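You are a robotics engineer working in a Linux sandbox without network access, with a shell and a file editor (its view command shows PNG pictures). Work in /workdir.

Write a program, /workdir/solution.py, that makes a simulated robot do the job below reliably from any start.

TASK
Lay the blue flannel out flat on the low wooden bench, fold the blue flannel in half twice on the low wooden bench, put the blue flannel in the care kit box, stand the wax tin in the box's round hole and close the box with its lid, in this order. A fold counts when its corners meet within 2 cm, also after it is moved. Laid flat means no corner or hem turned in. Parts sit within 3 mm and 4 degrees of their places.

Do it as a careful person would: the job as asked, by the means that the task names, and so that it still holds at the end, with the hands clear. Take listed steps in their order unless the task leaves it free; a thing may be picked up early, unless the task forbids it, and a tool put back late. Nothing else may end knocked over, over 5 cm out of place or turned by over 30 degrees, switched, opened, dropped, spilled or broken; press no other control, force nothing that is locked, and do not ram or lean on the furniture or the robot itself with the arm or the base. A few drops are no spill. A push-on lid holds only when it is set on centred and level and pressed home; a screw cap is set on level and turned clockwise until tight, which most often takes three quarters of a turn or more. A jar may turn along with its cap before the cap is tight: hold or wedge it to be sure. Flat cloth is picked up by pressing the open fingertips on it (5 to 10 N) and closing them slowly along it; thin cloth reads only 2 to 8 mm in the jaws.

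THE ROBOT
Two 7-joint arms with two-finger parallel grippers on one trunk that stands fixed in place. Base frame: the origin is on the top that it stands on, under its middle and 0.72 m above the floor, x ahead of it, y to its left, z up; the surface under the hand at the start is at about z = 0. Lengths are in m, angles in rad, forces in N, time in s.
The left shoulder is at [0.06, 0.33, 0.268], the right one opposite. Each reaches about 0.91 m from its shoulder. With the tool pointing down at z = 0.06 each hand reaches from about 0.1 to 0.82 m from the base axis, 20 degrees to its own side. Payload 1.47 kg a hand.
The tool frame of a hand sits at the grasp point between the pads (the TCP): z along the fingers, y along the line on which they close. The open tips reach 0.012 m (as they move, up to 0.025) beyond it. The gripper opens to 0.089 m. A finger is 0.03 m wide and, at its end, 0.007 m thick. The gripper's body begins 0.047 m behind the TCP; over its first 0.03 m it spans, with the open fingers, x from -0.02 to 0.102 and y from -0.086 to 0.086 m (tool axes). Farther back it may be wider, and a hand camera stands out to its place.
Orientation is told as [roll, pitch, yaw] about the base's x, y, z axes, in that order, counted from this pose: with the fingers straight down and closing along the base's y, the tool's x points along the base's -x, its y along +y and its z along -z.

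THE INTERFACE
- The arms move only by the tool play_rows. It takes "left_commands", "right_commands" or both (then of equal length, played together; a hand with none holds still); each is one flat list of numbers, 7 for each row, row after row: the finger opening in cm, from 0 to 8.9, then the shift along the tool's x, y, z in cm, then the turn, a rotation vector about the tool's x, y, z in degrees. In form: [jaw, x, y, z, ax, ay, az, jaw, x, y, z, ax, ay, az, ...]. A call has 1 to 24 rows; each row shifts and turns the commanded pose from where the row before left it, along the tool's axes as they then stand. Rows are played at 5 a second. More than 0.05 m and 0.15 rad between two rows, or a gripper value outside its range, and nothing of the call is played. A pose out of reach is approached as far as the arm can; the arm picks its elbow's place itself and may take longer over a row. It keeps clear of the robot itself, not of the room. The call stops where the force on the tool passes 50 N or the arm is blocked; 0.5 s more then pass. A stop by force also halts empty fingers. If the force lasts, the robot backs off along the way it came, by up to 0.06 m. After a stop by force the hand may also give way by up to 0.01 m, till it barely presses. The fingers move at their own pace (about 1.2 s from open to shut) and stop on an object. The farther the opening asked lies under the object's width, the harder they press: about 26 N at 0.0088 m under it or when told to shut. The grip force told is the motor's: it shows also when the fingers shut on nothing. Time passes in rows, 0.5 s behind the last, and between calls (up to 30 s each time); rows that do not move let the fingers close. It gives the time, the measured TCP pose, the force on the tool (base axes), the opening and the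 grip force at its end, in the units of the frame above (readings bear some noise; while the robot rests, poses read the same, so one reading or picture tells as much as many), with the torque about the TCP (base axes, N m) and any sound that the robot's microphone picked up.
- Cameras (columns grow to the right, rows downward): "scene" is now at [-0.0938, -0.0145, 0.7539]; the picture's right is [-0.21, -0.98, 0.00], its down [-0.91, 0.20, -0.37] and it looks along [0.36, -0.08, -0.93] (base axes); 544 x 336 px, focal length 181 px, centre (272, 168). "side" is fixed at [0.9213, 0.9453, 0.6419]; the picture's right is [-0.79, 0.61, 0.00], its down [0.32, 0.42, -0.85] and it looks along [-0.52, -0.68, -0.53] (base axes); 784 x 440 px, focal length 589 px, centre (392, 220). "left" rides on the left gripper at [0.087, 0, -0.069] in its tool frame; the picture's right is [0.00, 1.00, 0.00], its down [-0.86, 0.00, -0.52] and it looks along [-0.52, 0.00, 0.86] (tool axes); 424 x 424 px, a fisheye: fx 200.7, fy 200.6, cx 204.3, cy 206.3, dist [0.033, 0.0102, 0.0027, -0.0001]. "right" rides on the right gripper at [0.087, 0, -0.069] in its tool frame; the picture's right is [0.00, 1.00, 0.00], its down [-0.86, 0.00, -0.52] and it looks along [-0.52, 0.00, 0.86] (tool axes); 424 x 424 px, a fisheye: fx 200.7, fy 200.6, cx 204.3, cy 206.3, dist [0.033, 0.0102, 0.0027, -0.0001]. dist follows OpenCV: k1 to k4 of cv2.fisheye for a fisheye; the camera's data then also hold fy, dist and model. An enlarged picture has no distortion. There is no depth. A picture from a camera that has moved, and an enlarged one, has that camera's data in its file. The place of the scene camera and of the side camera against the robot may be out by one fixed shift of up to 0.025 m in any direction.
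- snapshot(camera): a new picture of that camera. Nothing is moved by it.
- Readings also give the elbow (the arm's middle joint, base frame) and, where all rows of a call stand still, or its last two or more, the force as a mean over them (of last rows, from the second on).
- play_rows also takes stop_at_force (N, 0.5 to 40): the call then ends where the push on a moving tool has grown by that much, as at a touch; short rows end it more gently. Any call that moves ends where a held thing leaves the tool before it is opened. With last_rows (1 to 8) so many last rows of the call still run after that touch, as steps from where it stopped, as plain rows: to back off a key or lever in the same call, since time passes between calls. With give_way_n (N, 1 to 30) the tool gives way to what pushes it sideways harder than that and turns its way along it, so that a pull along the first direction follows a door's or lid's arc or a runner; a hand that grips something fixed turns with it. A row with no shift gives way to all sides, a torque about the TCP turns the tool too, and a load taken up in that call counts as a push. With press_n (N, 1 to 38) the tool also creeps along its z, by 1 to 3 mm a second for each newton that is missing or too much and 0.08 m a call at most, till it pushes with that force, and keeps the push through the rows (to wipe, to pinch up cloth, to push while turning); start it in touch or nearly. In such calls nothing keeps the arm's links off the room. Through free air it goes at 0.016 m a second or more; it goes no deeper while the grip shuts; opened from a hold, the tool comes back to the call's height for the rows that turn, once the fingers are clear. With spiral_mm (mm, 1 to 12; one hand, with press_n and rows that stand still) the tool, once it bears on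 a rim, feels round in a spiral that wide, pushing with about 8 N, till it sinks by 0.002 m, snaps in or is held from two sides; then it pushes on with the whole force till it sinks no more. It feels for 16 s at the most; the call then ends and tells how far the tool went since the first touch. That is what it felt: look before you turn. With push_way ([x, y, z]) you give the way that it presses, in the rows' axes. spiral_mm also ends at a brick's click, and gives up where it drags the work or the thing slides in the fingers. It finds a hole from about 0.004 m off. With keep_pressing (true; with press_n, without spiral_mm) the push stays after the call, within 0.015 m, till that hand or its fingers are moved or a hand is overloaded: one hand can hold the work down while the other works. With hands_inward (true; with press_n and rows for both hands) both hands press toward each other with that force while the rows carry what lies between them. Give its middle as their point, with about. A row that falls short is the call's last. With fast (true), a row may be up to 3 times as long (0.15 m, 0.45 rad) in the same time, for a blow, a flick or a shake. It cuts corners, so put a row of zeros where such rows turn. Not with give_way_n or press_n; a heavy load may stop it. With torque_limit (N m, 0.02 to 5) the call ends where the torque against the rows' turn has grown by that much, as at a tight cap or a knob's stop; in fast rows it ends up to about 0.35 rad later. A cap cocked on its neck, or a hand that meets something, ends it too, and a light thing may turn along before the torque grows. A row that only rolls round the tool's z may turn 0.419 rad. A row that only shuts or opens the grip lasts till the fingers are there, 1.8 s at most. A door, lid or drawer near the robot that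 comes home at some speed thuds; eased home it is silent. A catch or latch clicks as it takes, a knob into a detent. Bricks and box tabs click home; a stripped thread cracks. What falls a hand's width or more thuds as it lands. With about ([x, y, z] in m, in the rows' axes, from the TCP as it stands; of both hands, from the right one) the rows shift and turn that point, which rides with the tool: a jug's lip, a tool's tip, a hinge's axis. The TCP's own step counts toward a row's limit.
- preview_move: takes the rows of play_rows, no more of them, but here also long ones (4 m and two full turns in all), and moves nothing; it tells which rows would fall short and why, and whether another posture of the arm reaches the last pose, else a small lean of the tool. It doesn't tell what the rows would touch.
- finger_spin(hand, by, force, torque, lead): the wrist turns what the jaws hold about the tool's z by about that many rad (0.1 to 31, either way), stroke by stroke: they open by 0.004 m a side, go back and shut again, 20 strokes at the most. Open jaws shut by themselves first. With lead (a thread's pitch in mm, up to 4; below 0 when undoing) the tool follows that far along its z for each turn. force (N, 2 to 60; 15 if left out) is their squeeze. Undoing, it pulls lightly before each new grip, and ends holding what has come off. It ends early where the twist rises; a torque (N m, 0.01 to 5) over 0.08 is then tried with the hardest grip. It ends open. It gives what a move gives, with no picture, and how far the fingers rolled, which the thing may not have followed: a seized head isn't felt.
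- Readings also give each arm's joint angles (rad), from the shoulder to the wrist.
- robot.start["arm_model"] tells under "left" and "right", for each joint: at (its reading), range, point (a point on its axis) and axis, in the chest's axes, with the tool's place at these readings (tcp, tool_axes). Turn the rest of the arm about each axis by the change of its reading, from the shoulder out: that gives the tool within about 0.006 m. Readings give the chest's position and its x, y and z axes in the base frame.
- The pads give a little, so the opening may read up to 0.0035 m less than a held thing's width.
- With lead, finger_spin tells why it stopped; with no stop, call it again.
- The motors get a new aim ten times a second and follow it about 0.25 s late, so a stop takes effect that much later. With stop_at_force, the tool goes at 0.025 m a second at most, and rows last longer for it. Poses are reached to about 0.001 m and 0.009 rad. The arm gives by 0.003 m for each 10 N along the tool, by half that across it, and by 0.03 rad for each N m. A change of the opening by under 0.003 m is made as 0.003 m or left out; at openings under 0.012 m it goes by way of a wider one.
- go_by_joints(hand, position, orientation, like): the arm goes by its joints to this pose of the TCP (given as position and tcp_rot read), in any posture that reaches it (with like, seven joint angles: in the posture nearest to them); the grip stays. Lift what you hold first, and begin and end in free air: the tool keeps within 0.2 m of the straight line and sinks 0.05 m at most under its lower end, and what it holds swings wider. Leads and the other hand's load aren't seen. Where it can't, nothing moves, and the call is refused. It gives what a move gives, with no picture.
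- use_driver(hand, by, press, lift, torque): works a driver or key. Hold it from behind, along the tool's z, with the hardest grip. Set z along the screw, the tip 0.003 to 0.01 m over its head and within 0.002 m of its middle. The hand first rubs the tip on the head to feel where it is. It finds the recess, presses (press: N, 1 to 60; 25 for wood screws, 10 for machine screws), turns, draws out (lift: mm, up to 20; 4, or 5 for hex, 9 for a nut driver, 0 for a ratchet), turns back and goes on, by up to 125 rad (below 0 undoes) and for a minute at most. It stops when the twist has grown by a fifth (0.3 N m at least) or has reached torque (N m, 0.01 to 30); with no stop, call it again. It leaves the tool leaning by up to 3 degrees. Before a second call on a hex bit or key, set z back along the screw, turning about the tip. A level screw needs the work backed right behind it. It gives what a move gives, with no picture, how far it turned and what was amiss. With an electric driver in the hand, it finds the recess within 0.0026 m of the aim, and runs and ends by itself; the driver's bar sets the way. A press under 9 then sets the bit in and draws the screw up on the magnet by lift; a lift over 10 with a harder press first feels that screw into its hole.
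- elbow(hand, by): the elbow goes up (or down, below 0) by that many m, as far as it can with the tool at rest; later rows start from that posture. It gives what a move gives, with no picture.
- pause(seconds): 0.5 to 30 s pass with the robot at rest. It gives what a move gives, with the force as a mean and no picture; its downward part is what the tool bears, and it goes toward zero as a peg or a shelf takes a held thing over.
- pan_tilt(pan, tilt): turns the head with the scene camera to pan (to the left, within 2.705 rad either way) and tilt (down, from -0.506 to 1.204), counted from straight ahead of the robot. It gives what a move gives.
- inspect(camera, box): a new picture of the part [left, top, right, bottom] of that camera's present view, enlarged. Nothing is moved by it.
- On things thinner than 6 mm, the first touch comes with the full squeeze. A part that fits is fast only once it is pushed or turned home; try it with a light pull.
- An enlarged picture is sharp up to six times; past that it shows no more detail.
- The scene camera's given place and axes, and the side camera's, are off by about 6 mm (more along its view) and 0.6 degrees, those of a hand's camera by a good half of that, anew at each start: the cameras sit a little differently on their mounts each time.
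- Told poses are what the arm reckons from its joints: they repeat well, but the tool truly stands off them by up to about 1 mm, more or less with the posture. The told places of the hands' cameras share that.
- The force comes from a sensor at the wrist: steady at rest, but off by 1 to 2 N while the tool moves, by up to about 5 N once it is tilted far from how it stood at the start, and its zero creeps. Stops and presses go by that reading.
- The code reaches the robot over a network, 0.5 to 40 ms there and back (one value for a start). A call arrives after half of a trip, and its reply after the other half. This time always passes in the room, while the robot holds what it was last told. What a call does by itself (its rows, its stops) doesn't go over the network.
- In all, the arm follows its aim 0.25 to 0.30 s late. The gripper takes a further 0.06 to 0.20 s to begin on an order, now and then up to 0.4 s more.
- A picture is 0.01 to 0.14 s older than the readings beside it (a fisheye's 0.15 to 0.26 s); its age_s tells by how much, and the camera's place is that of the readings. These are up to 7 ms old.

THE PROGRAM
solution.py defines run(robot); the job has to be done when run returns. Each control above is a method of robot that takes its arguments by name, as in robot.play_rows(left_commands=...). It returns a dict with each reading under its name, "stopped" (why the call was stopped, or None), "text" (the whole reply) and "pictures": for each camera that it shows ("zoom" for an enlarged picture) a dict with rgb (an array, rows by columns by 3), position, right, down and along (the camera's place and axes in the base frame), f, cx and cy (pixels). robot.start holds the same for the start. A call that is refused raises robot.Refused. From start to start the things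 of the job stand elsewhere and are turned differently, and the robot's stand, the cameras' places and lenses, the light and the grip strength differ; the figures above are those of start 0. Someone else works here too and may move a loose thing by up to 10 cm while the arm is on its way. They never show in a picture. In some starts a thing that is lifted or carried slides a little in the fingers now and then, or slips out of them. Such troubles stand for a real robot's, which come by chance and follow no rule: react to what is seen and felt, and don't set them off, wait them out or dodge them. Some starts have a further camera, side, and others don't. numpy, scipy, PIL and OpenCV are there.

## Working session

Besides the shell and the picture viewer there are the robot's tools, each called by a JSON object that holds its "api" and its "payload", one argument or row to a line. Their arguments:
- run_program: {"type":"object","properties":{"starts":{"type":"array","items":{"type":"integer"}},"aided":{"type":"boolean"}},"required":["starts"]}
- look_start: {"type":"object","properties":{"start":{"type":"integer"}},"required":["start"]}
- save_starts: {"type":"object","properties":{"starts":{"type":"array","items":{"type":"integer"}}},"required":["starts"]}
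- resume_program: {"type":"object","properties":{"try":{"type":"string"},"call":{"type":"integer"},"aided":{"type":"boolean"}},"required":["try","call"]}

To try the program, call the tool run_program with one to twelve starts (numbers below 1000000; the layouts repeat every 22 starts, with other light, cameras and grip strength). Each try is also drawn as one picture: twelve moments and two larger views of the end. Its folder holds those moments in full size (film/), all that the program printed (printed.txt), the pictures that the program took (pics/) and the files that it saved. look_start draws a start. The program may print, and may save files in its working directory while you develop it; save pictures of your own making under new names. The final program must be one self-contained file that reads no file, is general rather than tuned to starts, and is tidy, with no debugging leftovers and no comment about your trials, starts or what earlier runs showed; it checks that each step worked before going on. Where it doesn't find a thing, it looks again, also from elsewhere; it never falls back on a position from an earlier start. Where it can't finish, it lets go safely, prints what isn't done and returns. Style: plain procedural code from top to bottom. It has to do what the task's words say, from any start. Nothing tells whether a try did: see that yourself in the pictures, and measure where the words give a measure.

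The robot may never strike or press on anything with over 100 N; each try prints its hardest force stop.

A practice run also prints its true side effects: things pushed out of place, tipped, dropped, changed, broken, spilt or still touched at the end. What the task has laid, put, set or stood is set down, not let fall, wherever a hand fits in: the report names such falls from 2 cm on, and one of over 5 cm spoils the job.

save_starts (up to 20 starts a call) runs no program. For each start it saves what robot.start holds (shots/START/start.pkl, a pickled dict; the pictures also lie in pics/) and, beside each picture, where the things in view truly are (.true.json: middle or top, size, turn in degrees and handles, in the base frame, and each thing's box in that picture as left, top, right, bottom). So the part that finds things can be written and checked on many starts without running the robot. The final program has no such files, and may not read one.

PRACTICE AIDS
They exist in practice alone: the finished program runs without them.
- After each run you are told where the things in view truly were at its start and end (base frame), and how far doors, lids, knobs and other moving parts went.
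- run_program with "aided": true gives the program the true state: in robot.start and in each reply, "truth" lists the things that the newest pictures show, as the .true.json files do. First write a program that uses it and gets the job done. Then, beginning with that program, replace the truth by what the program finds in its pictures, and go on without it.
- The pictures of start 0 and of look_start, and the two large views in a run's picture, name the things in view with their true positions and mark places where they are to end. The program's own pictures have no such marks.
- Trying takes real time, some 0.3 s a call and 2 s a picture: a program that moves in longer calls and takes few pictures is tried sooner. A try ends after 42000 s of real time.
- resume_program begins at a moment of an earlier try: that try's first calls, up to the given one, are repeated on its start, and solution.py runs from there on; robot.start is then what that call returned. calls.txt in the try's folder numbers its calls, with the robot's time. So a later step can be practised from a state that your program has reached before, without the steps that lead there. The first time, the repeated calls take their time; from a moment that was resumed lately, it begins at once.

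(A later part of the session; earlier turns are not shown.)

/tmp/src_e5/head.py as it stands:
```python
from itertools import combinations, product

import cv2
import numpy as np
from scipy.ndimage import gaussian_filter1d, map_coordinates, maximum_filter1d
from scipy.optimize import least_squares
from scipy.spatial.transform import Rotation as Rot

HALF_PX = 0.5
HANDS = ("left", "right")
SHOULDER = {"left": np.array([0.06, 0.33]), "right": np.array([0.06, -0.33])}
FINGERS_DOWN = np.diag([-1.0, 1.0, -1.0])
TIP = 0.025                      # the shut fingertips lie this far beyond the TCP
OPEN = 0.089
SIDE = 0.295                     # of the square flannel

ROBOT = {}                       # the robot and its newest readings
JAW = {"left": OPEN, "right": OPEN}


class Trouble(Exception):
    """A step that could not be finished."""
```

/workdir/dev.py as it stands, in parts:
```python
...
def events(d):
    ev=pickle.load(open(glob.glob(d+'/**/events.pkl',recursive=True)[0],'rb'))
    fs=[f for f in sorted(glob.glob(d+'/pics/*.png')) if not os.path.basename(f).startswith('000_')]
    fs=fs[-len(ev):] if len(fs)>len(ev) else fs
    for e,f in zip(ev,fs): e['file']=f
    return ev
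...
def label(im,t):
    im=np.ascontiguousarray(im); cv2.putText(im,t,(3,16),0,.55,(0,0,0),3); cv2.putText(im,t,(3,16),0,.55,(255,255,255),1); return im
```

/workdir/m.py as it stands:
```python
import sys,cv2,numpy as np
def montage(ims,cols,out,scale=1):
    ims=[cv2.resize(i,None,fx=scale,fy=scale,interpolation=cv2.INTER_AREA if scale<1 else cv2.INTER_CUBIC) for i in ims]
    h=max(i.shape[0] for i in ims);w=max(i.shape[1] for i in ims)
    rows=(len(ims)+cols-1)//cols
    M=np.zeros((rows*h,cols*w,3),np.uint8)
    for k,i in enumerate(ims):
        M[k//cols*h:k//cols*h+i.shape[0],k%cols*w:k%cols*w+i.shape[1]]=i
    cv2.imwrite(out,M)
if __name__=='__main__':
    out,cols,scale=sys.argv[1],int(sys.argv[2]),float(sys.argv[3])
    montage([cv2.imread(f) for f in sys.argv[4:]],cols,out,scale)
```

```bash
cd /workdir && cat src/head.py src/motion.py
```

```text
from itertools import combinations, permutations, product

import cv2
import numpy as np
from scipy.ndimage import gaussian_filter1d, map_coordinates, maximum_filter1d
from scipy.optimize import least_squares
from scipy.spatial.transform import Rotation as Rot

HALF_PX = 0.5
HANDS = ("left", "right")
SHOULDER = {"left": np.array([0.06, 0.33]), "right": np.array([0.06, -0.33])}
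FINGERS_DOWN = np.diag([-1.0, 1.0, -1.0])
TIP = 0.025                      # the shut fingertips lie this far beyond the TCP
OPEN = 0.089
SIDE = 0.295                     # of the square flannel
ABSENT = 9.0                     # the height, in a plan, of a hand that is not there yet
BOXED = 3                        # the flannel's stage after 0, 1 and 2 folds
PATIENCE = 1200                  # s; after this the flannel isn't laid out again

ROBOT = {}                       # the robot and its newest readings
JAW = {"left": OPEN, "right": OPEN}
AT = {"creases": [], "times laid": 0}       # where the things were last seen, and how the flannel lies


class Trouble(Exception):
    """A step that could not be finished."""


class Undone(Exception):
    """The flannel has to be laid out anew."""


class GivenUp(Exception):
    """A part of the job that can't be done."""


MISHAPS = (Trouble, ValueError, IndexError, cv2.error)       # the last three: a picture that makes no sense

# ---------------------------------------------------------------- moving
# A pose is [x, y, z, yaw, lean x, lean y, opening]: the place of the shut fingertips, the unwrapped turn about the
# vertical, a lean as a level rotation vector, and the finger opening.

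STILL = np.array([0.003, 0.003, 0.003, 0.02, 0.02, 0.02])


def call(name, **arguments):
    try:
        reply = getattr(ROBOT["robot"], name)(**arguments)
    except ROBOT["robot"].Refused as refusal:
        raise Trouble("refused: %s" % refusal)
    ROBOT.update(reply)
    note_call(name)
    return reply


def other(hand):
    return HANDS[hand == "left"]


def heading(angle):
    return np.stack([np.cos(angle), np.sin(angle)], -1)


def angle_of(v):
    return np.arctan2(v[..., 1], v[..., 0])


def wrap(angle, period=2 * np.pi):
    return (angle + period / 2) % period - period / 2


def left_of(v):
    return np.stack([-v[..., 1], v[..., 0]], -1)


def pose(xy, z, yaw, jaw, toward=(0.0, 0.0)):
    """toward: the level direction that the wrist leans to, as long as the lean in rad."""
    xy, toward = np.asarray(xy, float), np.asarray(toward)
    return np.stack(np.broadcast_arrays(xy[..., 0], xy[..., 1], z, yaw, -toward[..., 1], toward[..., 0], jaw), -1)


def toward_of(p):
    return -left_of(p[..., 4:6])


def tool_axes(p):
    return (Rot.from_rotvec([p[4], p[5], 0]) * Rot.from_euler("z", p[3])).as_matrix() @ FINGERS_DOWN


def pose_of(tip, axes, about, jaw):
    """The pose of fingertips with these tool axes, its yaw within half a turn of about."""
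    lean = np.cross([0, 0, 1.0], -axes[:, 2])
    lean = unit(lean) * np.arctan2(np.linalg.norm(lean), -axes[2, 2])
    upright = Rot.from_rotvec(-lean).as_matrix() @ axes @ FINGERS_DOWN
    return np.r_[tip, about + wrap(angle_of(upright[:2, 0]) - about), lean[:2], jaw]


def measured(hand):
    axes = Rot.from_euler("xyz", ROBOT[hand + "_tcp_rot"]).as_matrix() @ FINGERS_DOWN
    tip = np.array(ROBOT[hand + "_position"]) + TIP * axes[:, 2]
    wrist = ROBOT[hand + "_joint angles"][6] * (1 if hand == "left" else -1)
    return pose_of(tip, axes, angle_of(tip[:2] - SHOULDER[hand]) - np.pi + wrist, JAW[hand])


def width(hand):
    return ROBOT[hand + "_grip_width"]


def holds(hand):
    return JAW[hand] == 0 and width(hand) > 0.0008


def must(stopped):
    if stopped:
        raise Trouble(stopped)


def changed(p, xy=None, z=None, yaw=None, jaw=None, toward=None):
    return pose(p[:2] if xy is None else xy, p[2] if z is None else z, p[3] if yaw is None else yaw,
                p[6] if jaw is None else jaw, toward_of(p) if toward is None else toward)


def play(tracks, **options):
    """Plays rows of poses, one list for each hand that moves."""
    rows = {}
    for hand, track in tracks.items():
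        track = [measured(hand)] + list(track)
        axes = [tool_axes(p) for p in track]
        tcp = [p[:3] - TIP * a[:, 2] for p, a in zip(track, axes)]
        rows[hand] = [[np.clip(track[k + 1][6], 0, OPEN) * 100, *(axes[k].T @ (tcp[k + 1] - tcp[k]) * 100),
                       *Rot.from_matrix(axes[k].T @ axes[k + 1]).as_rotvec(degrees=True)] for k in range(len(track) - 1)]
    for first in range(0, len(rows[hand]), 24):
        part = {hand: np.round(r[first:first + 24], 4) for hand, r in rows.items()}
        reply = call("play_rows", **{hand + "_commands": r.ravel().tolist() for hand, r in part.items()}, **options)
        JAW.update({hand: r[-1, 0] / 100 for hand, r in part.items()})
        if reply["stopped"]:
            log("stopped", reply["stopped"])
            return reply["stopped"]
    for hand, track in tracks.items():
        if np.linalg.norm((measured(hand) - track[-1])[:3]) > 0.012 and "press_n" not in options:
            log("fell short", hand, track[-1], reply["text"])
            return "the %s hand fell short" % hand
    return None


def move(paths, step=0.04, turn=0.13, jaw_step=1.0, rest=0, **options):
    """Moves one hand or both through the given poses in straight lines; tells why it was stopped, if it was."""
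    paths = {hand: np.vstack([measured(hand), path]) for hand, path in paths.items()}
    tracks = {hand: [] for hand in paths}
    steps = np.broadcast_to(step, len(next(iter(paths.values()))) - 1)
    for k, length in enumerate(steps):
        count = 1
        for path in paths.values():
            d = path[k + 1] - path[k]
            count = max(count, np.linalg.norm(d[:3]) / length, np.linalg.norm(d[3:6]) / turn, abs(d[6]) / jaw_step)
        count = int(np.ceil(count - 1e-6))
        for hand, path in paths.items():
            tracks[hand] += list(np.linspace(path[k], path[k + 1], count + 1)[1:])
    return play({hand: track + track[-1:] * rest for hand, track in tracks.items()}, **options)


def segment_gap(a, b, c, d):
    """Distance between the segments ab and cd; below zero where they cross."""
    def to_segment(p, s, t):
        along = np.clip(((p - s) * (t - s)).sum(-1) / (((t - s) ** 2).sum(-1) + 1e-12), 0, 1)
        return np.linalg.norm(p - s - along[..., None] * (t - s), axis=-1)
    gap = np.minimum(np.minimum(to_segment(a, c, d), to_segment(b, c, d)), np.minimum(to_segment(c, a, b), to_segment(d, a, b)))
    crossing = (cross(b - a, c - a) * cross(b - a, d - a) < 0) & (cross(d - c, a - c) * cross(d - c, b - c) < 0)
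    return np.where(crossing, -gap, gap)


def reach_room(hand, xy, leaning=0.0):
    """How far inside its working range a hand is at this place: upright, or reaching that much farther by leaning."""
    out, from_other = (np.linalg.norm(xy - SHOULDER[side], axis=-1) for side in (hand, other(hand)))
    return np.min([0.71 + leaning - out, out - 0.25, from_other + leaning / 2 - 0.19, np.linalg.norm(xy, axis=-1) - 0.16], 0)


def pair_room(left, right):
    apart = segment_gap(SHOULDER["left"], left, SHOULDER["right"], right) - 0.10
    return np.minimum(np.minimum(reach_room("left", left), reach_room("right", right)), apart)


def hand_balls(hand, p):
    """Balls that enclose a hand and its forearm: centres and radii."""
    linkage = 0.025 + p[6] / 2
    local = np.array([[0, 0, -0.015, 0.02], [0, linkage, -0.06, 0.02], [0, -linkage, -0.06, 0.02], [0, 0.02, -0.1, 0.04],
                      [0, -0.02, -0.1, 0.04], [0, 0.02, -0.14, 0.04], [0, -0.02, -0.14, 0.04], [0, 0, -0.2, 0.047], [0, 0, -0.26, 0.05],
                      [0.094, 0, -0.11, 0.025], [0.06, 0, -0.135, 0.015], [-0.036, 0, -0.125, 0.023]])
    centres = p[:3] + local[:, :3] @ tool_axes(p).T
    back = np.r_[SHOULDER[hand], 0.55] - centres[8]
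    forearm = centres[8] + np.outer([0.076, 0.15, 0.22, 0.29], unit(back))
    return np.vstack([centres, forearm]), np.r_[local[:, 3], [0.058] * 4]


def hands_gap(left, right):
    (a, ra), (b, rb) = hand_balls("left", left), hand_balls("right", right)
    return (np.linalg.norm(a[:, None] - b[None], axis=-1) - ra[:, None] - rb[None]).min()


def way_gap(left, right):
    """The least gap between the hands along two paths that are followed together."""
    return min(hands_gap(a, b) for k in range(len(left) - 1)
               for a, b in zip(np.linspace(left[k], left[k + 1], 9), np.linspace(right[k], right[k + 1], 9)))


def wrist_turn(hand, p):
    """About how far the last joint is turned from its middle in a pose."""
    out = p[..., :2] - SHOULDER[hand]
    return p[..., 3] - angle_of(out) + np.pi - 1.6 * cross(out, toward_of(p)) / np.linalg.norm(out, axis=-1)


def wrist_room(hand, path):
    """How far the wrist stays from the ends of its turn along a path."""
    return 3.05 - np.abs(wrist_turn(hand, np.asarray(path))).max()


def leaned(hand, p):
    """The pose with the wrist leaned as far as it has to be: toward a shoulder that is far off, away from the other arm's."""
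    out, from_other = p[:2] - SHOULDER[hand], p[:2] - SHOULDER[other(hand)]
    short = np.linalg.norm(out) - (0.056 + np.sqrt(0.649**2 - (p[2] + 0.004) ** 2))
    for way, lean in ((-unit(out), min(short / 0.24, 0.6)), (unit(from_other), min(5 * (0.21 - np.linalg.norm(from_other)), 0.3))):
        if lean > 0:
            p = changed(p, toward=toward_of(p) + way * max(lean - toward_of(p) @ way, 0))
    return p


def within_reach(hand, p):
    wrist = p[:3] - 0.325 * tool_axes(p)[:, 2]
    return np.hypot(np.linalg.norm(wrist[:2] - SHOULDER[hand]) - 0.076, wrist[2] - 0.321) < 0.645


def turned(path, by):
    return np.asarray(path) + [0, 0, 0, by, 0, 0, 0]


def best_turn(hand, path, period=np.pi):
    """The path with the hand turned by whole periods so that the wrist has room and least to turn."""
    now = measured(hand)[3]
    choices = [turned(path, k * period) for k in range(-8, 9)]
    return min(choices, key=lambda c: abs(np.atleast_2d(c)[0, 3] - now) - 30 * min(wrist_room(hand, c) - 0.4, 0))


def best_turns(paths):
    """As best_turn for two hands, which also have to keep clear of each other; None where they can't. A hand that holds
    something stays turned as it is."""
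    choices = {hand: [c for c in (turned(paths[hand], k * np.pi) for k in ([0] if holds(hand) else range(-5, 6))) if wrist_room(hand, c) > 0.1]
               for hand in HANDS}
    best, least = None, np.inf
    for left, right in product(choices["left"], choices["right"]):
        gap = way_gap(left, right)
        cost = -300 * min(gap - 0.025, 0) + sum(abs(c[0, 3] - measured(hand)[3]) - 20 * min(wrist_room(hand, c) - 0.4, 0)
                                                for hand, c in zip(HANDS, (left, right)))
        if gap > 0.004 and cost < least:
            best, least = {"left": left, "right": right}, cost
    return best


def within_turn(hand, xy, yaw):
    toward = angle_of(xy - SHOULDER[hand])
    return np.clip(yaw, toward - 5.6, toward - 0.65)


def parked(hand):
    xy, now = SHOULDER[hand] + 0.33 * heading(-0.6 if hand == "right" else 0.45), measured(hand)
    return pose(xy, 0.2, within_turn(hand, xy, now[3]), now[6])


def arc(hand, start, end):
    """About the poses that a hand passes when its joints turn evenly from one pose to the other."""
    path, out = np.linspace(start, end, 12), np.array([start[:2], end[:2]]) - SHOULDER[hand]
    path[:, :2] = SHOULDER[hand] + np.linspace(*np.linalg.norm(out, axis=1), 12)[:, None] * heading(np.linspace(*angle_of(out), 12))
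    return path


def go(hand, p):
    """Brings a hand to a pose by its joints, with the elbow above the line from the shoulder to the hand."""
    if (np.abs(p - measured(hand))[:6] < STILL).all() and abs(ROBOT[hand + "_joint angles"][2]) < 0.2:
        return
    axes, out, sign = tool_axes(p), angle_of(p[:2] - SHOULDER[hand]), -1 if hand == "left" else 1
    try:
        stopped = call("go_by_joints", hand=hand, position=(p[:3] - TIP * axes[:, 2]).tolist(),
                       orientation=Rot.from_matrix(axes @ FINGERS_DOWN).as_euler("xyz").tolist(),
                       like=[sign * out, 0.1, 0, 2.1, 0, 0.9, sign * (out - p[3] - np.pi)])["stopped"]
    except Trouble as refusal:
        log("refused", hand, p, refusal)
        STAT.append("refused")
        stopped = move({hand: arc(hand, measured(hand), changed(p, jaw=JAW[hand]))[1:]})
    if stopped:
        raise Trouble("the %s hand was stopped on its way: %s" % (hand, stopped))


def route_gap(route):
    """The least gap between the hands when they go to these poses one after the other."""
    at, least = {hand: measured(hand) for hand in HANDS}, np.inf
    for hand, goal in route:
        for at[hand] in arc(hand, at[hand], goal)[1:]:
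            least = min(least, hands_gap(at["left"], at["right"]))
    return least


def travel(goals):
    """Brings hands to new poses, well above the bench and clear of each other. An empty hand that has no goal steps aside."""
    goals = {**{hand: parked(hand) for hand in HANDS if not holds(hand)}, **goals}
    legs, aside = list(goals.items()), [(hand, parked(hand)) for hand in goals]
    routes = [before + after for before in ([], aside[:1], aside[1:], aside, aside[::-1]) for after in (legs, legs[::-1])]
    now = {hand: measured(hand) for hand in HANDS}
    last = hands_gap(*({**now, **goals}[hand] for hand in HANDS))
    route = max(routes, key=lambda route: min(route_gap(route), 0.03, last - 0.002))
    if route_gap(route) < min(0.0, hands_gap(now["left"], now["right"]) - 0.002):
        raise Trouble("the hands would meet")
    for hand, goal in route:
        go(hand, goal)


def picture(camera, box=None):
    reply = call("snapshot", camera=camera) if box is None else call("inspect", camera=camera, box=[int(v) for v in box])
    pic = dict(reply["pictures"][camera if box is None else "zoom"], camera=camera)
    note_picture(pic)
    return pic


def enlarged(pic, points):
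    """A new, enlarged picture of the part of a camera's present view that holds these points."""
    uv = project(pic, points)
    size = np.clip(np.ptp(uv, axis=0).max(), 72, 420)
    corner = np.clip((uv.min(0) + uv.max(0) - size) / 2, 0, 423 - size)
    return picture(pic["camera"], [*corner, *(corner.astype(int) + int(size))])


def look_pose(hand, xy, height, yaw, ahead=None, aside=0.0):
    """The pose that holds the hand's camera at this height with the place that far ahead of it and to its left, or as near
    to that as the robot's own body allows."""
    ahead = 0.13 * height if ahead is None else ahead
    xy = xy + (0.087 - ahead) * heading(yaw) - aside * left_of(heading(yaw))
    for post, least in ((np.zeros(2), 0.17), (SHOULDER[other(hand)], 0.23), (SHOULDER[hand], 0.25)):
        xy = post + unit(xy - post) * max(np.linalg.norm(xy - post), least)
    return leaned(hand, pose(xy, height - 0.094, within_turn(hand, xy, yaw), OPEN))


def look_from(hand, p):
    travel({hand: p})
    play({hand: [changed(measured(hand), jaw=OPEN)]})
    return picture(hand)


def look_down(xy, height, yaw=None, **offsets):
    """A picture from the left hand above a place."""
    xy = np.asarray(xy, float)[:2]
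    yaw = within_turn("left", xy, measured("left")[3] if yaw is None else yaw)
    return look_from("left", look_pose("left", xy, height, yaw, **offsets))
```

```bash
cd /workdir && python3 - <<'E'
exec(open('/workdir/dev.py').read())
ims=[]
for s in (111,129,114,121,123,126,110,119):
    ev=[e for e in events('runs/069_start%d'%s) if e['camera']=='left' and e['tag'] in ('flap lifted','flap down')][-2:]
    for e in ev:
        im=cv2.imread(e['file']); H=im.shape[0]
        im=im[int(.15*H):int(.6*H),int(.27*H):int(.62*H)]
        im=(255*(im/255.)**0.45).astype(np.uint8)
        ims.append(label(cv2.resize(im,(380,490),interpolation=cv2.INTER_CUBIC),'%d %s'%(s,e['tag'])))
print(H)
cv2.imwrite('/tmp/b.png',np.vstack([np.hstack(ims[k:k+4]) for k in (0,4)]))
cv2.imwrite('/tmp/a.png',np.vstack([np.hstack(ims[k:k+4]) for k in (8,12)]))
E
grep -n "" runs/069_start111/calls.txt | sed -n '170,176p' | cut -c1-400
```

```text
424
170:170 245.6 s go_by_joints
171:171 247.4 s play_rows
172:172 247.4 s snapshot
173:173 247.5 s inspect
174:174 247.6 s inspect
175:175 249.8 s go_by_joints
176:176 250.6 s play_rows
```

View /tmp/b.png

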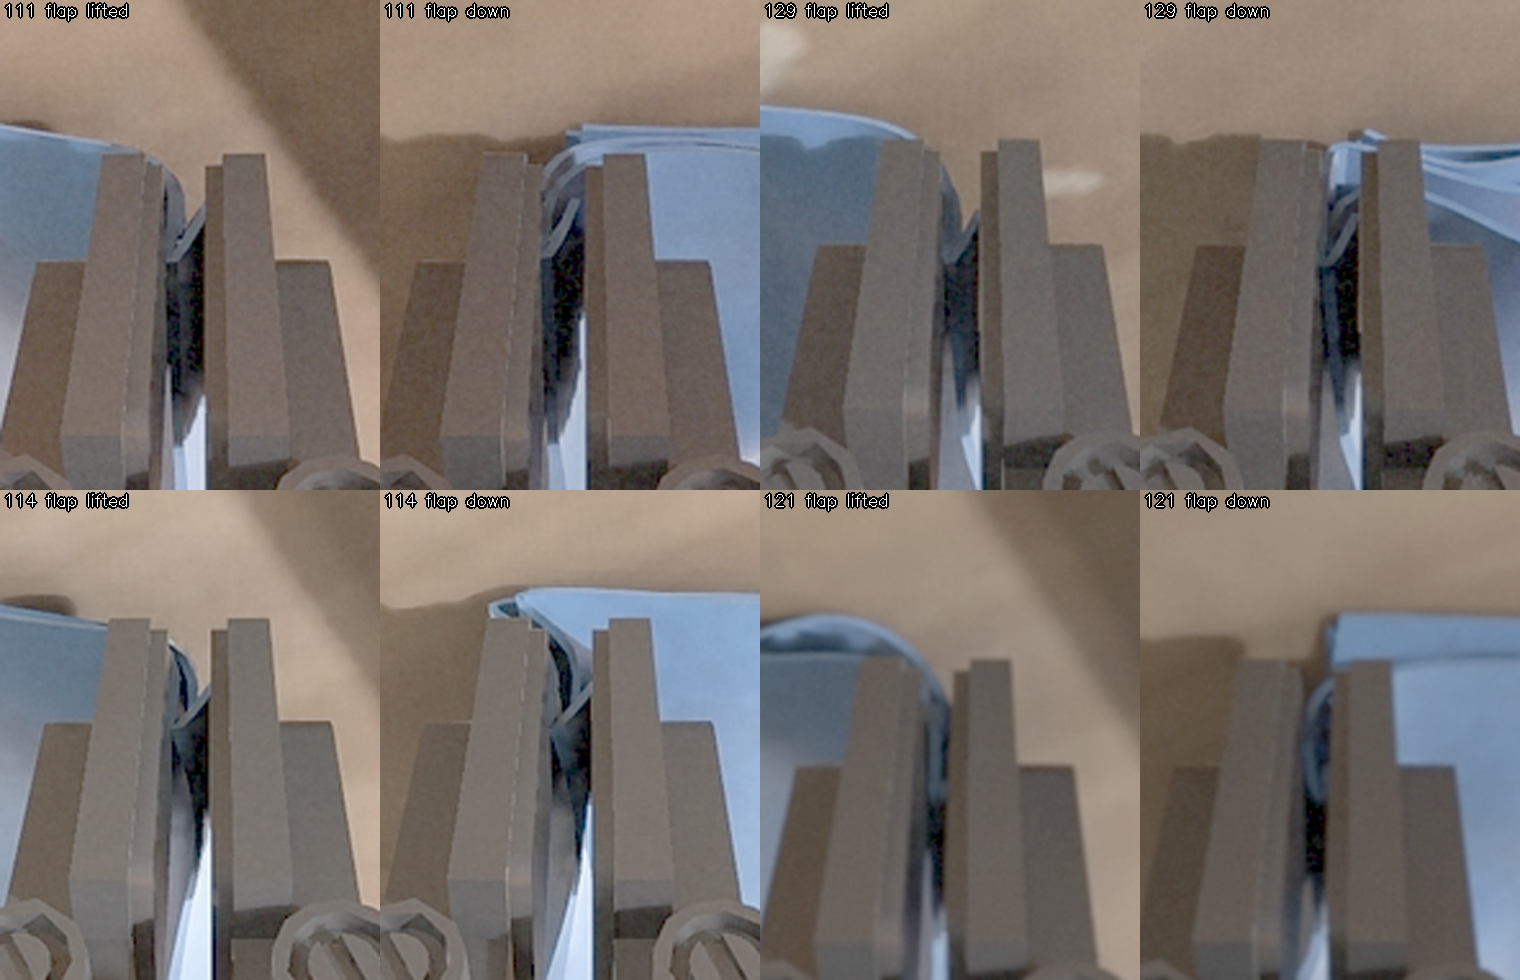

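View /tmp/a.png

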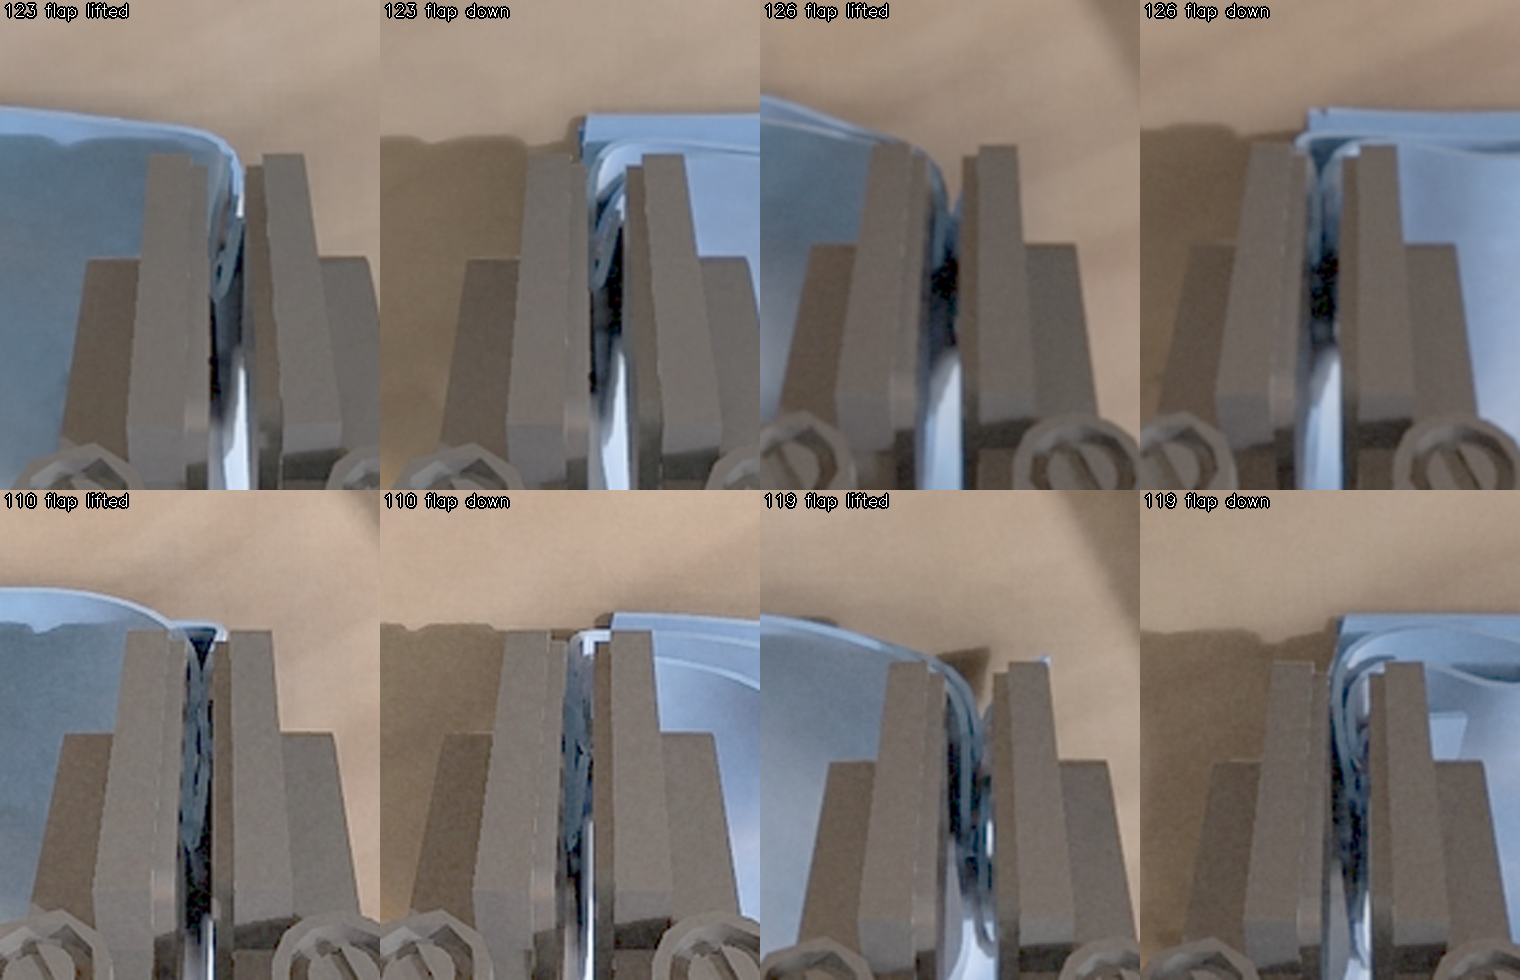

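```bash
cd /workdir && grep -n "def even_out" -A32 src_066/clothact.py src_064/clothact.py | head -80; sed -n '/^def pull_taut/,/^# -------.*folding/p' src/clothact.py | head -210
```

```text
src_066/clothact.py:604:def even_out(view):
src_066/clothact.py-605-    """Lifts the folded flannel by its last crease and draws it along the bench, so that the lowest layer trails out to its length."""
src_066/clothact.py-606-    point, out, _ = crease_point(view, V["even"])
src_066/clothact.py-607-    far = next((far for far in (0.12, 0.1, 0.085) if clearance(rectangle(point + far * out, angle_of(out), (0.04, 0.17))) > 0), 0.07)
src_066/clothact.py-608-    STAT.append("even%.0f far%.0f" % (1000 * V["even"], 1000 * far))
src_066/clothact.py-609-    draw_stack(point, out, [(point + ahead * out, z) for ahead, z in ((-0.027, 0.08), (0, 0.075), (0.03, 0.04), (far - 0.02, 0.011))], out)
src_066/clothact.py-610-
src_066/clothact.py-611-
src_066/clothact.py-612-def into_box(view):
src_066/clothact.py-613-    """Draws the folded flannel low over the box's near wall onto the felt."""
src_066/clothact.py-614-    locate("box")
src_066/clothact.py-615-    (point, out, left), (felt, forward) = crease_point(view, V["box"]), way_into_box()
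src_066/clothact.py-616-    stops = ((-0.17, 0.035), (-0.135, 0.07), (-0.07, 0.07), (0.01, 0.05), (0.055, 0.016))
src_066/clothact.py-617-    draw_stack(point, out, [(felt + left * left_of(forward) + ahead * forward, z) for ahead, z in stops], forward)
src_066/clothact.py-618-
src_066/clothact.py-619-
src_066/clothact.py-620-def felt_outline():
src_066/clothact.py-621-    return rectangle(way_into_box()[0], AT["box"][2], (0.2, 0.2))
src_066/clothact.py-622-
src_066/clothact.py-623-
src_066/clothact.py-624-def lies_in_box(view):
src_066/clothact.py-625-    return inside(felt_outline(), view["outline"]) > -0.003
src_066/clothact.py-626-
src_066/clothact.py-627-
src_066/clothact.py-628-def recover():
src_066/clothact.py-629-    """After a mishap: frees the hands and looks where the things now are."""
src_066/clothact.py-630-    free_hands()
src_066/clothact.py-631-    find_things(sweep(0))
src_066/clothact.py-632-
src_066/clothact.py-633-
src_066/clothact.py-634-def lay_flat():
src_066/clothact.py-635-    """Looks at the flannel and does the next thing that it needs, till it lies flat and square. Returns that view of it."""
src_066/clothact.py-636-    spreads = teased = misses = failures = pulls = 0
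--
src_064/clothact.py:605:def even_out(view):
src_064/clothact.py-606-    """Lifts the folded flannel by its last crease and draws it along the bench, so that the lowest layer trails out to its length."""
src_064/clothact.py-607-    point, out, _ = crease_point(view, V["even"])
src_064/clothact.py-608-    far = next((far for far in (0.12, 0.1, 0.085) if clearance(rectangle(point + far * out, angle_of(out), (0.04, 0.17))) > 0), 0.07)
src_064/clothact.py-609-    STAT.append("even%.0f far%.0f" % (1000 * V["even"], 1000 * far))
src_064/clothact.py-610-    draw_stack(point, out, [(point + ahead * out, z) for ahead, z in ((-0.027, 0.08), (0, 0.075), (0.03, 0.04), (far - 0.02, 0.011))], out)
src_064/clothact.py-611-
src_064/clothact.py-612-
src_064/clothact.py-613-def into_box(view):
src_064/clothact.py-614-    """Draws the folded flannel low over the box's near wall onto the felt."""
src_064/clothact.py-615-    locate("box")
src_064/clothact.py-616-    (point, out, left), (felt, forward) = crease_point(view, V["box"]), way_into_box()
src_064/clothact.py-617-    stops = ((-0.17, 0.035), (-0.135, 0.07), (-0.07, 0.07), (0.01, 0.05), (0.055, 0.016))
src_064/clothact.py-618-    draw_stack(point, out, [(felt + left * left_of(forward) + ahead * forward, z) for ahead, z in stops], forward)
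src_064/clothact.py-619-
src_064/clothact.py-620-
src_064/clothact.py-621-def felt_outline():
src_064/clothact.py-622-    return rectangle(way_into_box()[0], AT["box"][2], (0.2, 0.2))
src_064/clothact.py-623-
src_064/clothact.py-624-
src_064/clothact.py-625-def lies_in_box(view):
src_064/clothact.py-626-    return inside(felt_outline(), view["outline"]) > -0.003
src_064/clothact.py-627-
src_064/clothact.py-628-
src_064/clothact.py-629-def recover():
src_064/clothact.py-630-    """After a mishap: frees the hands and looks where the things now are."""
src_064/clothact.py-631-    free_hands()
src_064/clothact.py-632-    find_things(sweep(0))
src_064/clothact.py-633-
src_064/clothact.py-634-
src_064/clothact.py-635-def lay_flat():
src_064/clothact.py-636-    """Looks at the flannel and does the next thing that it needs, till it lies flat and square. Returns that view of it."""
src_064/clothact.py-637-    spreads = teased = misses = failures = pulls = 0
def pull_taut(plan):
    """Moves the raised hands apart till the hem between them pulls; returns half their distance."""
    tops, along = {hand: path[4] for hand, path in plan["paths"].items()}, plan["along"]
    middle, pulls = (tops["left"][:2] + tops["right"][:2]) / 2, []
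    for half in plan["halves"]:
        must(move({hand: leaned(hand, changed(tops[hand], xy=middle + sign * along * half)) for hand, sign in zip(HANDS, (1, -1))}))
        pulls.append((np.array(ROBOT["right_wrist_force"]) - ROBOT["left_wrist_force"])[:2] @ along / 2)
        if pulls[-1] > min(pulls[0], 0.3) + 0.6:
            break
    log("span", 2 * half, np.round(pulls, 2))
    STAT.append("span%.0f" % (2000 * half))
    return half - 0.002 * (pulls[-1] > 2)


def lay_out(plan):
    """Lifts the flannel by the two corners held and lays it down, its lower hem grazing the bench so that it trails."""
    paths, along, back = plan["paths"], plan["along"], plan["back"]
    must(move({hand: leaned(hand, path[3]) for hand, path in paths.items()}, step=0.025))
    if not all(map(holds, HANDS)):
        raise Trouble("a corner slipped out of the fingers")
    half = pull_taut(plan)
    must(move({hand: [leaned(hand, changed(paths[hand][5], xy=plan["line"] + back * behind + sign * along * half, z=z))
                      for behind, z in plan.get("descent", ((0.22, 0.237), (0.03, 0.022), (0, 0.007)))] for hand, sign in zip(HANDS, (1, -1))}, step=0.03))
    let_go(HANDS)
    AT.update({"flannel": plan["centre"], "hem": -back, "creases": plan.get("creases", []), "times laid": AT["times laid"] + 1})


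def spread(view, misses, teased):
    """Takes the flannel by two neighbouring corners and lays it out; tells what came of it. Where one slips, the other is kept."""
    first, corners, plan, look_again = first_corner(view, misses)
    pleated = {hand: corner for hand, corner in corners.items() if "doubt" in corner and min(corner["runs"]) < (52, 32, 0)[min(teased, 2)]}
    if pleated and view["area"] < 0.9 * SIDE**2:
        tease(pleated)
        return "teased"
    path = plan["paths"][first]
    corner, near = dict(corners[first], grip=path[0]), corners[other(first)]["point"]
    if not take_corner(first, corner, misses):
        return "missed"
    misses = 0
    must(move({first: [leaned(first, changed(p, z=0.012 + 0.018 * look_again, jaw=0)) for p in path[:2]] + [leaned(first, path[1])]}, step=0.025))
    for _ in range(4):
        if look_again:
            corners, plan = second_corner(first, carried_corner(corner, measured(first)), near, misses)
        hand, look_again, corner = other(first), True, dict(corner, side=corners[first]["side"])
        corners = {first: corner, hand: dict(corners[hand], grip=plan["paths"][hand][2])}
        near = corners[hand]["point"]
        if not take_corner(hand, corners[hand], misses):
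            misses += 1
            continue
        try:
            lay_out(plan)
            return "spread"
        except Trouble:
            STAT.append("slip")
            if holds("left") == holds("right"):
                raise
        first = "left" if holds("left") else "right"
        corner = corners[first]
        move({other(first): leaned(other(first), changed(measured(other(first)), z=max(measured(other(first))[2], 0.12), jaw=0.04))})
        travel({})
        end = dragged(first, carried_corner(corner, measured(first)), hanging_anchor(first))
        end[3] = within_turn(first, end[:2], end[3])
        trail(first, end)
        near = end[:2] + 0.26 * unit(hanging_anchor(first) - end[:2])
    raise Trouble("the flannel would not spread")


def peel_plan(view, out):
    """Two places on the flannel along the side that faces out, and the hands' paths from there to the work place; or None."""
    spots, reach = view["points"][cv2.distanceTransform(view["mask"], cv2.DIST_L2, 3) > 24][::3, :2], view["outline"] @ out
    bared = 2 * np.clip(np.ptp(reach) - 0.15, 0, 0.014) * (len(AT["creases"]) == 1)
    spots = spots[spots @ out < reach.max() - 0.024 - bared]
    if not len(spots):
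        return None
    ends = np.array([spots[(spots @ (out + 0.7 * sign * left_of(out))).argmax()] for sign in (1, -1)])
    ends = max(ends, ends[::-1], key=lambda ends: pair_room(*ends))
    across, half = unit(ends[0] - ends[1]), np.linalg.norm(ends[0] - ends[1]) / 2
    if not 0.04 < half < 0.135:
        return None
    trailing = -np.sign(left_of(across) @ out)
    centre, along = work_place(trailing)
    back, turn = trailing * left_of(along), wrap(angle_of(along) - angle_of(across))
    line, lean = centre - back * (SIDE / 2 - 0.03), np.clip(10 * (0.075 - half), 0, 0.25)
    for askew in sorted(product((0, 1.1, -1.1), repeat=2), key=np.linalg.norm):
        paths = {}
        for hand, end, sign, by in zip(HANDS, ends, (1, -1), askew):
            yaw = angle_of(-sign * across) + by
            grip = leaned(hand, pose(end, 0.005, yaw, 0.035, -lean * heading(yaw)))
            top, down = (leaned(hand, pose(line + behind * back + half * sign * along, z, yaw + turn, 0, -lean * heading(yaw + turn)))
                         for behind, z in ((0.36, 0.34), (0, 0.01)))
            paths[hand] = [changed(grip, z=0.1), grip, grip, leaned(hand, changed(grip, z=0.16, jaw=0)), top, down]
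        paths = all(finger_room(path[1]) > 0.002 and reach_room(hand, path[1][:2], 0.04) > 0 for hand, path in paths.items()) and best_turns(paths)
        if paths:
            STAT.append("askew%.1f/%.1f" % askew)
            return {"paths": paths, "centre": centre, "along": along, "back": back, "line": line, "halves": np.arange(half - 0.002, 0.137, 0.006),
                    "creases": [spun(way, turn) for way in AT["creases"] if way @ out > -0.7], "descent": ((0.24, 0.27), (0.01, 0.04), (-0.008, 0.025), (0, 0.007))}
    return None


def peel(view):
    """Lifts the flannel by two places of its top layer, so that its folds fall open, and lays it out. It is taken at the
    side opposite its last crease, else at its longest. Tells whether the hands had room to."""
    sides = np.roll(frame_of(view), -1, 0) - frame_of(view)
    outs = np.array([-left_of(unit(side)) for side in sides])
    for k in np.argsort(outs @ (AT["creases"][-1] + AT["creases"][0] / 2) if AT["creases"] else -np.linalg.norm(sides, axis=1)):
        plan = peel_plan(view, outs[k])
        if plan:
            STAT.append("peel%.0f/%.0f" % (np.degrees(angle_of(outs[k])), 2000 * plan["halves"][0] + 4))
            travel({hand: path[0] for hand, path in plan["paths"].items()})
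            skim({hand: path[1] for hand, path in plan["paths"].items()}, 0.0052 if len(AT["creases"]) == 2 else 0.0033)
            lay_out(plan)
            return True
    return False


def drag_out(view):
    """Lifts the flannel with the left hand, wherever there is room to take it, and lays it down in a line."""
    depth = cv2.distanceTransform(view["mask"], cv2.DIST_L2, 3)
    spots = view["points"][depth > min(28, 0.7 * depth.max())][::7, :2]
    gaps = np.array([point_gaps(spots, thing) for thing in things()])
    gaps[0] = np.abs(gaps[0] + WALL / 2)
    room = np.minimum(gaps.min(0) - 0.035, 0.75 - np.linalg.norm(spots - SHOULDER["left"], axis=1))
    free_corner, AT["creases"] = view["centre"] - 0.04 * sum(AT["creases"]), []
    spot = spots[(np.linalg.norm(spots - view["centre"], axis=1) + 5 * (spots - view["centre"]) @ (free_corner - view["centre"]) + 10 * np.minimum(room, 0)).argmax()]
    grip = best_turn("left", leaned("left", pose(spot, 0.01, angle_of(np.subtract(*frame_of(view)[:2])), 0.035)))
    travel({"left": changed(grip, z=0.1)})
    skim({"left": grip}, 0.0033)
    must(move({"left": leaned("left", changed(grip, z=0.2, jaw=0))}, step=0.03))
    anchor = hanging_anchor("left")
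    end = drag_end("left", anchor, anchor)
    yaw = within_turn("left", end, grip[3])
    must(move({"left": leaned("left", pose((anchor + end) / 2, 0.41, yaw, 0))}, rest=4))
    trail("left", pose(end, 0.008, yaw, 0))
    let_go(["left"])


def stroke(paths, press):
    """Glides shut fingertips over the flannel, which lays over what stands up, then presses and draws them on. Tells
    whether they had room to."""
    paths = all(paths.values()) and (best_turns(paths) if len(paths) > 1 else {hand: best_turn(hand, path) for hand, path in paths.items()})
    if not paths:
        return False
    travel({hand: leaned(hand, changed(path[0], z=0.08)) for hand, path in paths.items()})
    come_down({hand: path[0] for hand, path in paths.items()})
    must(move({hand: path[1] for hand, path in paths.items()}, step=0.008))
    rows = max(7, int(np.linalg.norm([path[2] - path[1] for path in paths.values()], axis=1).max() / 0.007))
    play({hand: [path[1]] * 3 + list(np.linspace(path[1], path[2], rows)) for hand, path in paths.items()}, press_n=press)
    must(move({hand: [changed(measured(hand), z=0.04), leaned(hand, changed(measured(hand), z=0.1, jaw=0.04))] for hand in paths}))
    return True


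def free_stretch(hand, start, way, length, lead=0, height=0.007):
    """Where a stroke comes down to a height, lead millimetres along its way, and the ends of as much of it as there is
    room for; or None."""
    stops = [leaned(hand, pose(start + 0.001 * k * way, 0.005, angle_of(way) + np.pi / 2, 0)) for k in range(min(lead, 0), round(1000 * length) + 1)]
    stops = stops[:np.cumprod([finger_room(p) > 0.002 and reach_room(hand, p[:2], 0.06) > 0 for p in stops]).sum()]
    return stops and [changed(stops[:max(lead, 0) + 1][-1], z=height), stops[:max(-lead, 0) + 1][-1], stops[-1]]


def smooth(view, done):
    """Strokes the two corners of a hem outward; done holds the ways that the stroked hems faced. First comes the hem that
    the hands held, which stands up in a ridge and is pushed over inward before it is drawn out, then the shortest hem,
    then the opposite one."""
    corners, kind = corners_of(view), (0, 1, 2, 1)[len(done)]
    lengths, outward = side_lengths(corners), np.array([-left_of(unit(side)) for side in np.roll(corners, -1, 0) - corners])
    for k in np.argsort(lengths if kind == 1 else outward @ (done[-1] if kind else -AT["hem"])):
        ends, paths = max(corners[[[k, (k + 1) % 4], [(k + 1) % 4, k]]], key=lambda ends: pair_room(*ends)), {}
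        for hand, (end, far) in zip(HANDS, (ends, ends[::-1])):
            diagonal, apart = unit(end - corners.mean(0)), unit(end - far)
            if kind:
                paths[hand] = free_stretch(hand, end - 0.012 * diagonal, unit(diagonal + 0.75 * apart), 0.028 + 0.6 * (SIDE - lengths[k]), -30)
            else:
                paths[hand] = free_stretch(hand, end - 0.016 * apart - 0.015 * outward[k], unit(outward[k] + 0.2 * apart),
                                           0.024 + SIDE - min(lengths[k - 1], lengths[k - 3]), 12, 0.017)
        if stroke(paths, 4):
            STAT.append("hem%d %.0f " % (kind, 1000 * lengths[k]) + "/".join("%s%s:%.0f" % (h[0], corner_name(e), 1000 * np.linalg.norm(paths[h][2][:2] - paths[h][1][:2])) for h, e in zip(HANDS, ends)))
            return done.append(outward[k])
    raise Trouble("no hem can be stroked")


def skew(view):
    """By how much the diagonal from the first corner is longer than the other."""
    corners = corners_of(view)
    return np.linalg.norm(corners[0] - corners[2]) - np.linalg.norm(corners[1] - corners[3])


def diagonal_turn(view):
    """The direction of the diagonal from the first corner as a doubled angle, so that the other diagonal has the opposite one."""
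    corners = corners_of(view)
    return heading(2 * angle_of(corners[0] - corners[2]))


def square_up(view, excess):
    """Stretches the diagonal that is too short: cloth gives on the bias, and the corners of a skewed square don't meet in a fold."""
    corners, k, pull = corners_of(view), int(excess > 0), abs(excess) / 3.1 + 0.0035
    for inset in (0.045, 0.065, 0.085):
        for ends in sorted(corners[[[k, k + 2], [k + 2, k]]], key=lambda ends: -pair_room(*ends)):
            ways = [unit(end - corners.mean(0)) for end in ends]
            if stroke({hand: free_stretch(hand, end - inset * way, way, pull) for hand, end, way in zip(HANDS, ends, ways)}, 5):
                STAT.append("diag %s%s in%.0f pull%.1f" % (corner_name(ends[0]), corner_name(ends[1]), 1000 * inset, 1000 * pull))
                return
    raise Trouble("the flannel can't be pulled square")


# ---------------------------------------------------------------- folding the flannel
```

```bash
cd /workdir && python3 - <<'E'
exec(open('/workdir/dev.py').read())
ims=[]
for s in (111,123):
    ev=events('runs/069_start%d'%s)
    k=[i for i,e in enumerate(ev) if e['tag']=='draw scooped'][0]
    for e in ev[k:]:
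        if e['tag'] in('draw scooped','draw lifted','zoom'):
            im=cv2.imread(e['file']); im=(255*(im/255.)**0.6).astype(np.uint8)
            ims.append(label(cv2.resize(im,(560,560),interpolation=cv2.INTER_CUBIC),'%d %s'%(s,e['tag'])))
cv2.imwrite('/tmp/b.png',np.vstack([np.hstack(ims[k:k+3]) for k in (0,3)]))
E
ls runs/069_start111 runs/069_start111/film
```

```text
runs/069_start111:
calls.txt
events.pkl
film
film.png
log.txt
moves.txt
pics
printed.txt
solution.py

runs/069_start111/film:
00_0s.png
01_17s.png
02_35s.png
03_54s.png
04_75s.png
05_95s.png
06_120s.png
07_145s.png
08_172s.png
09_205s.png
10_244s.png
11_274s.png
```

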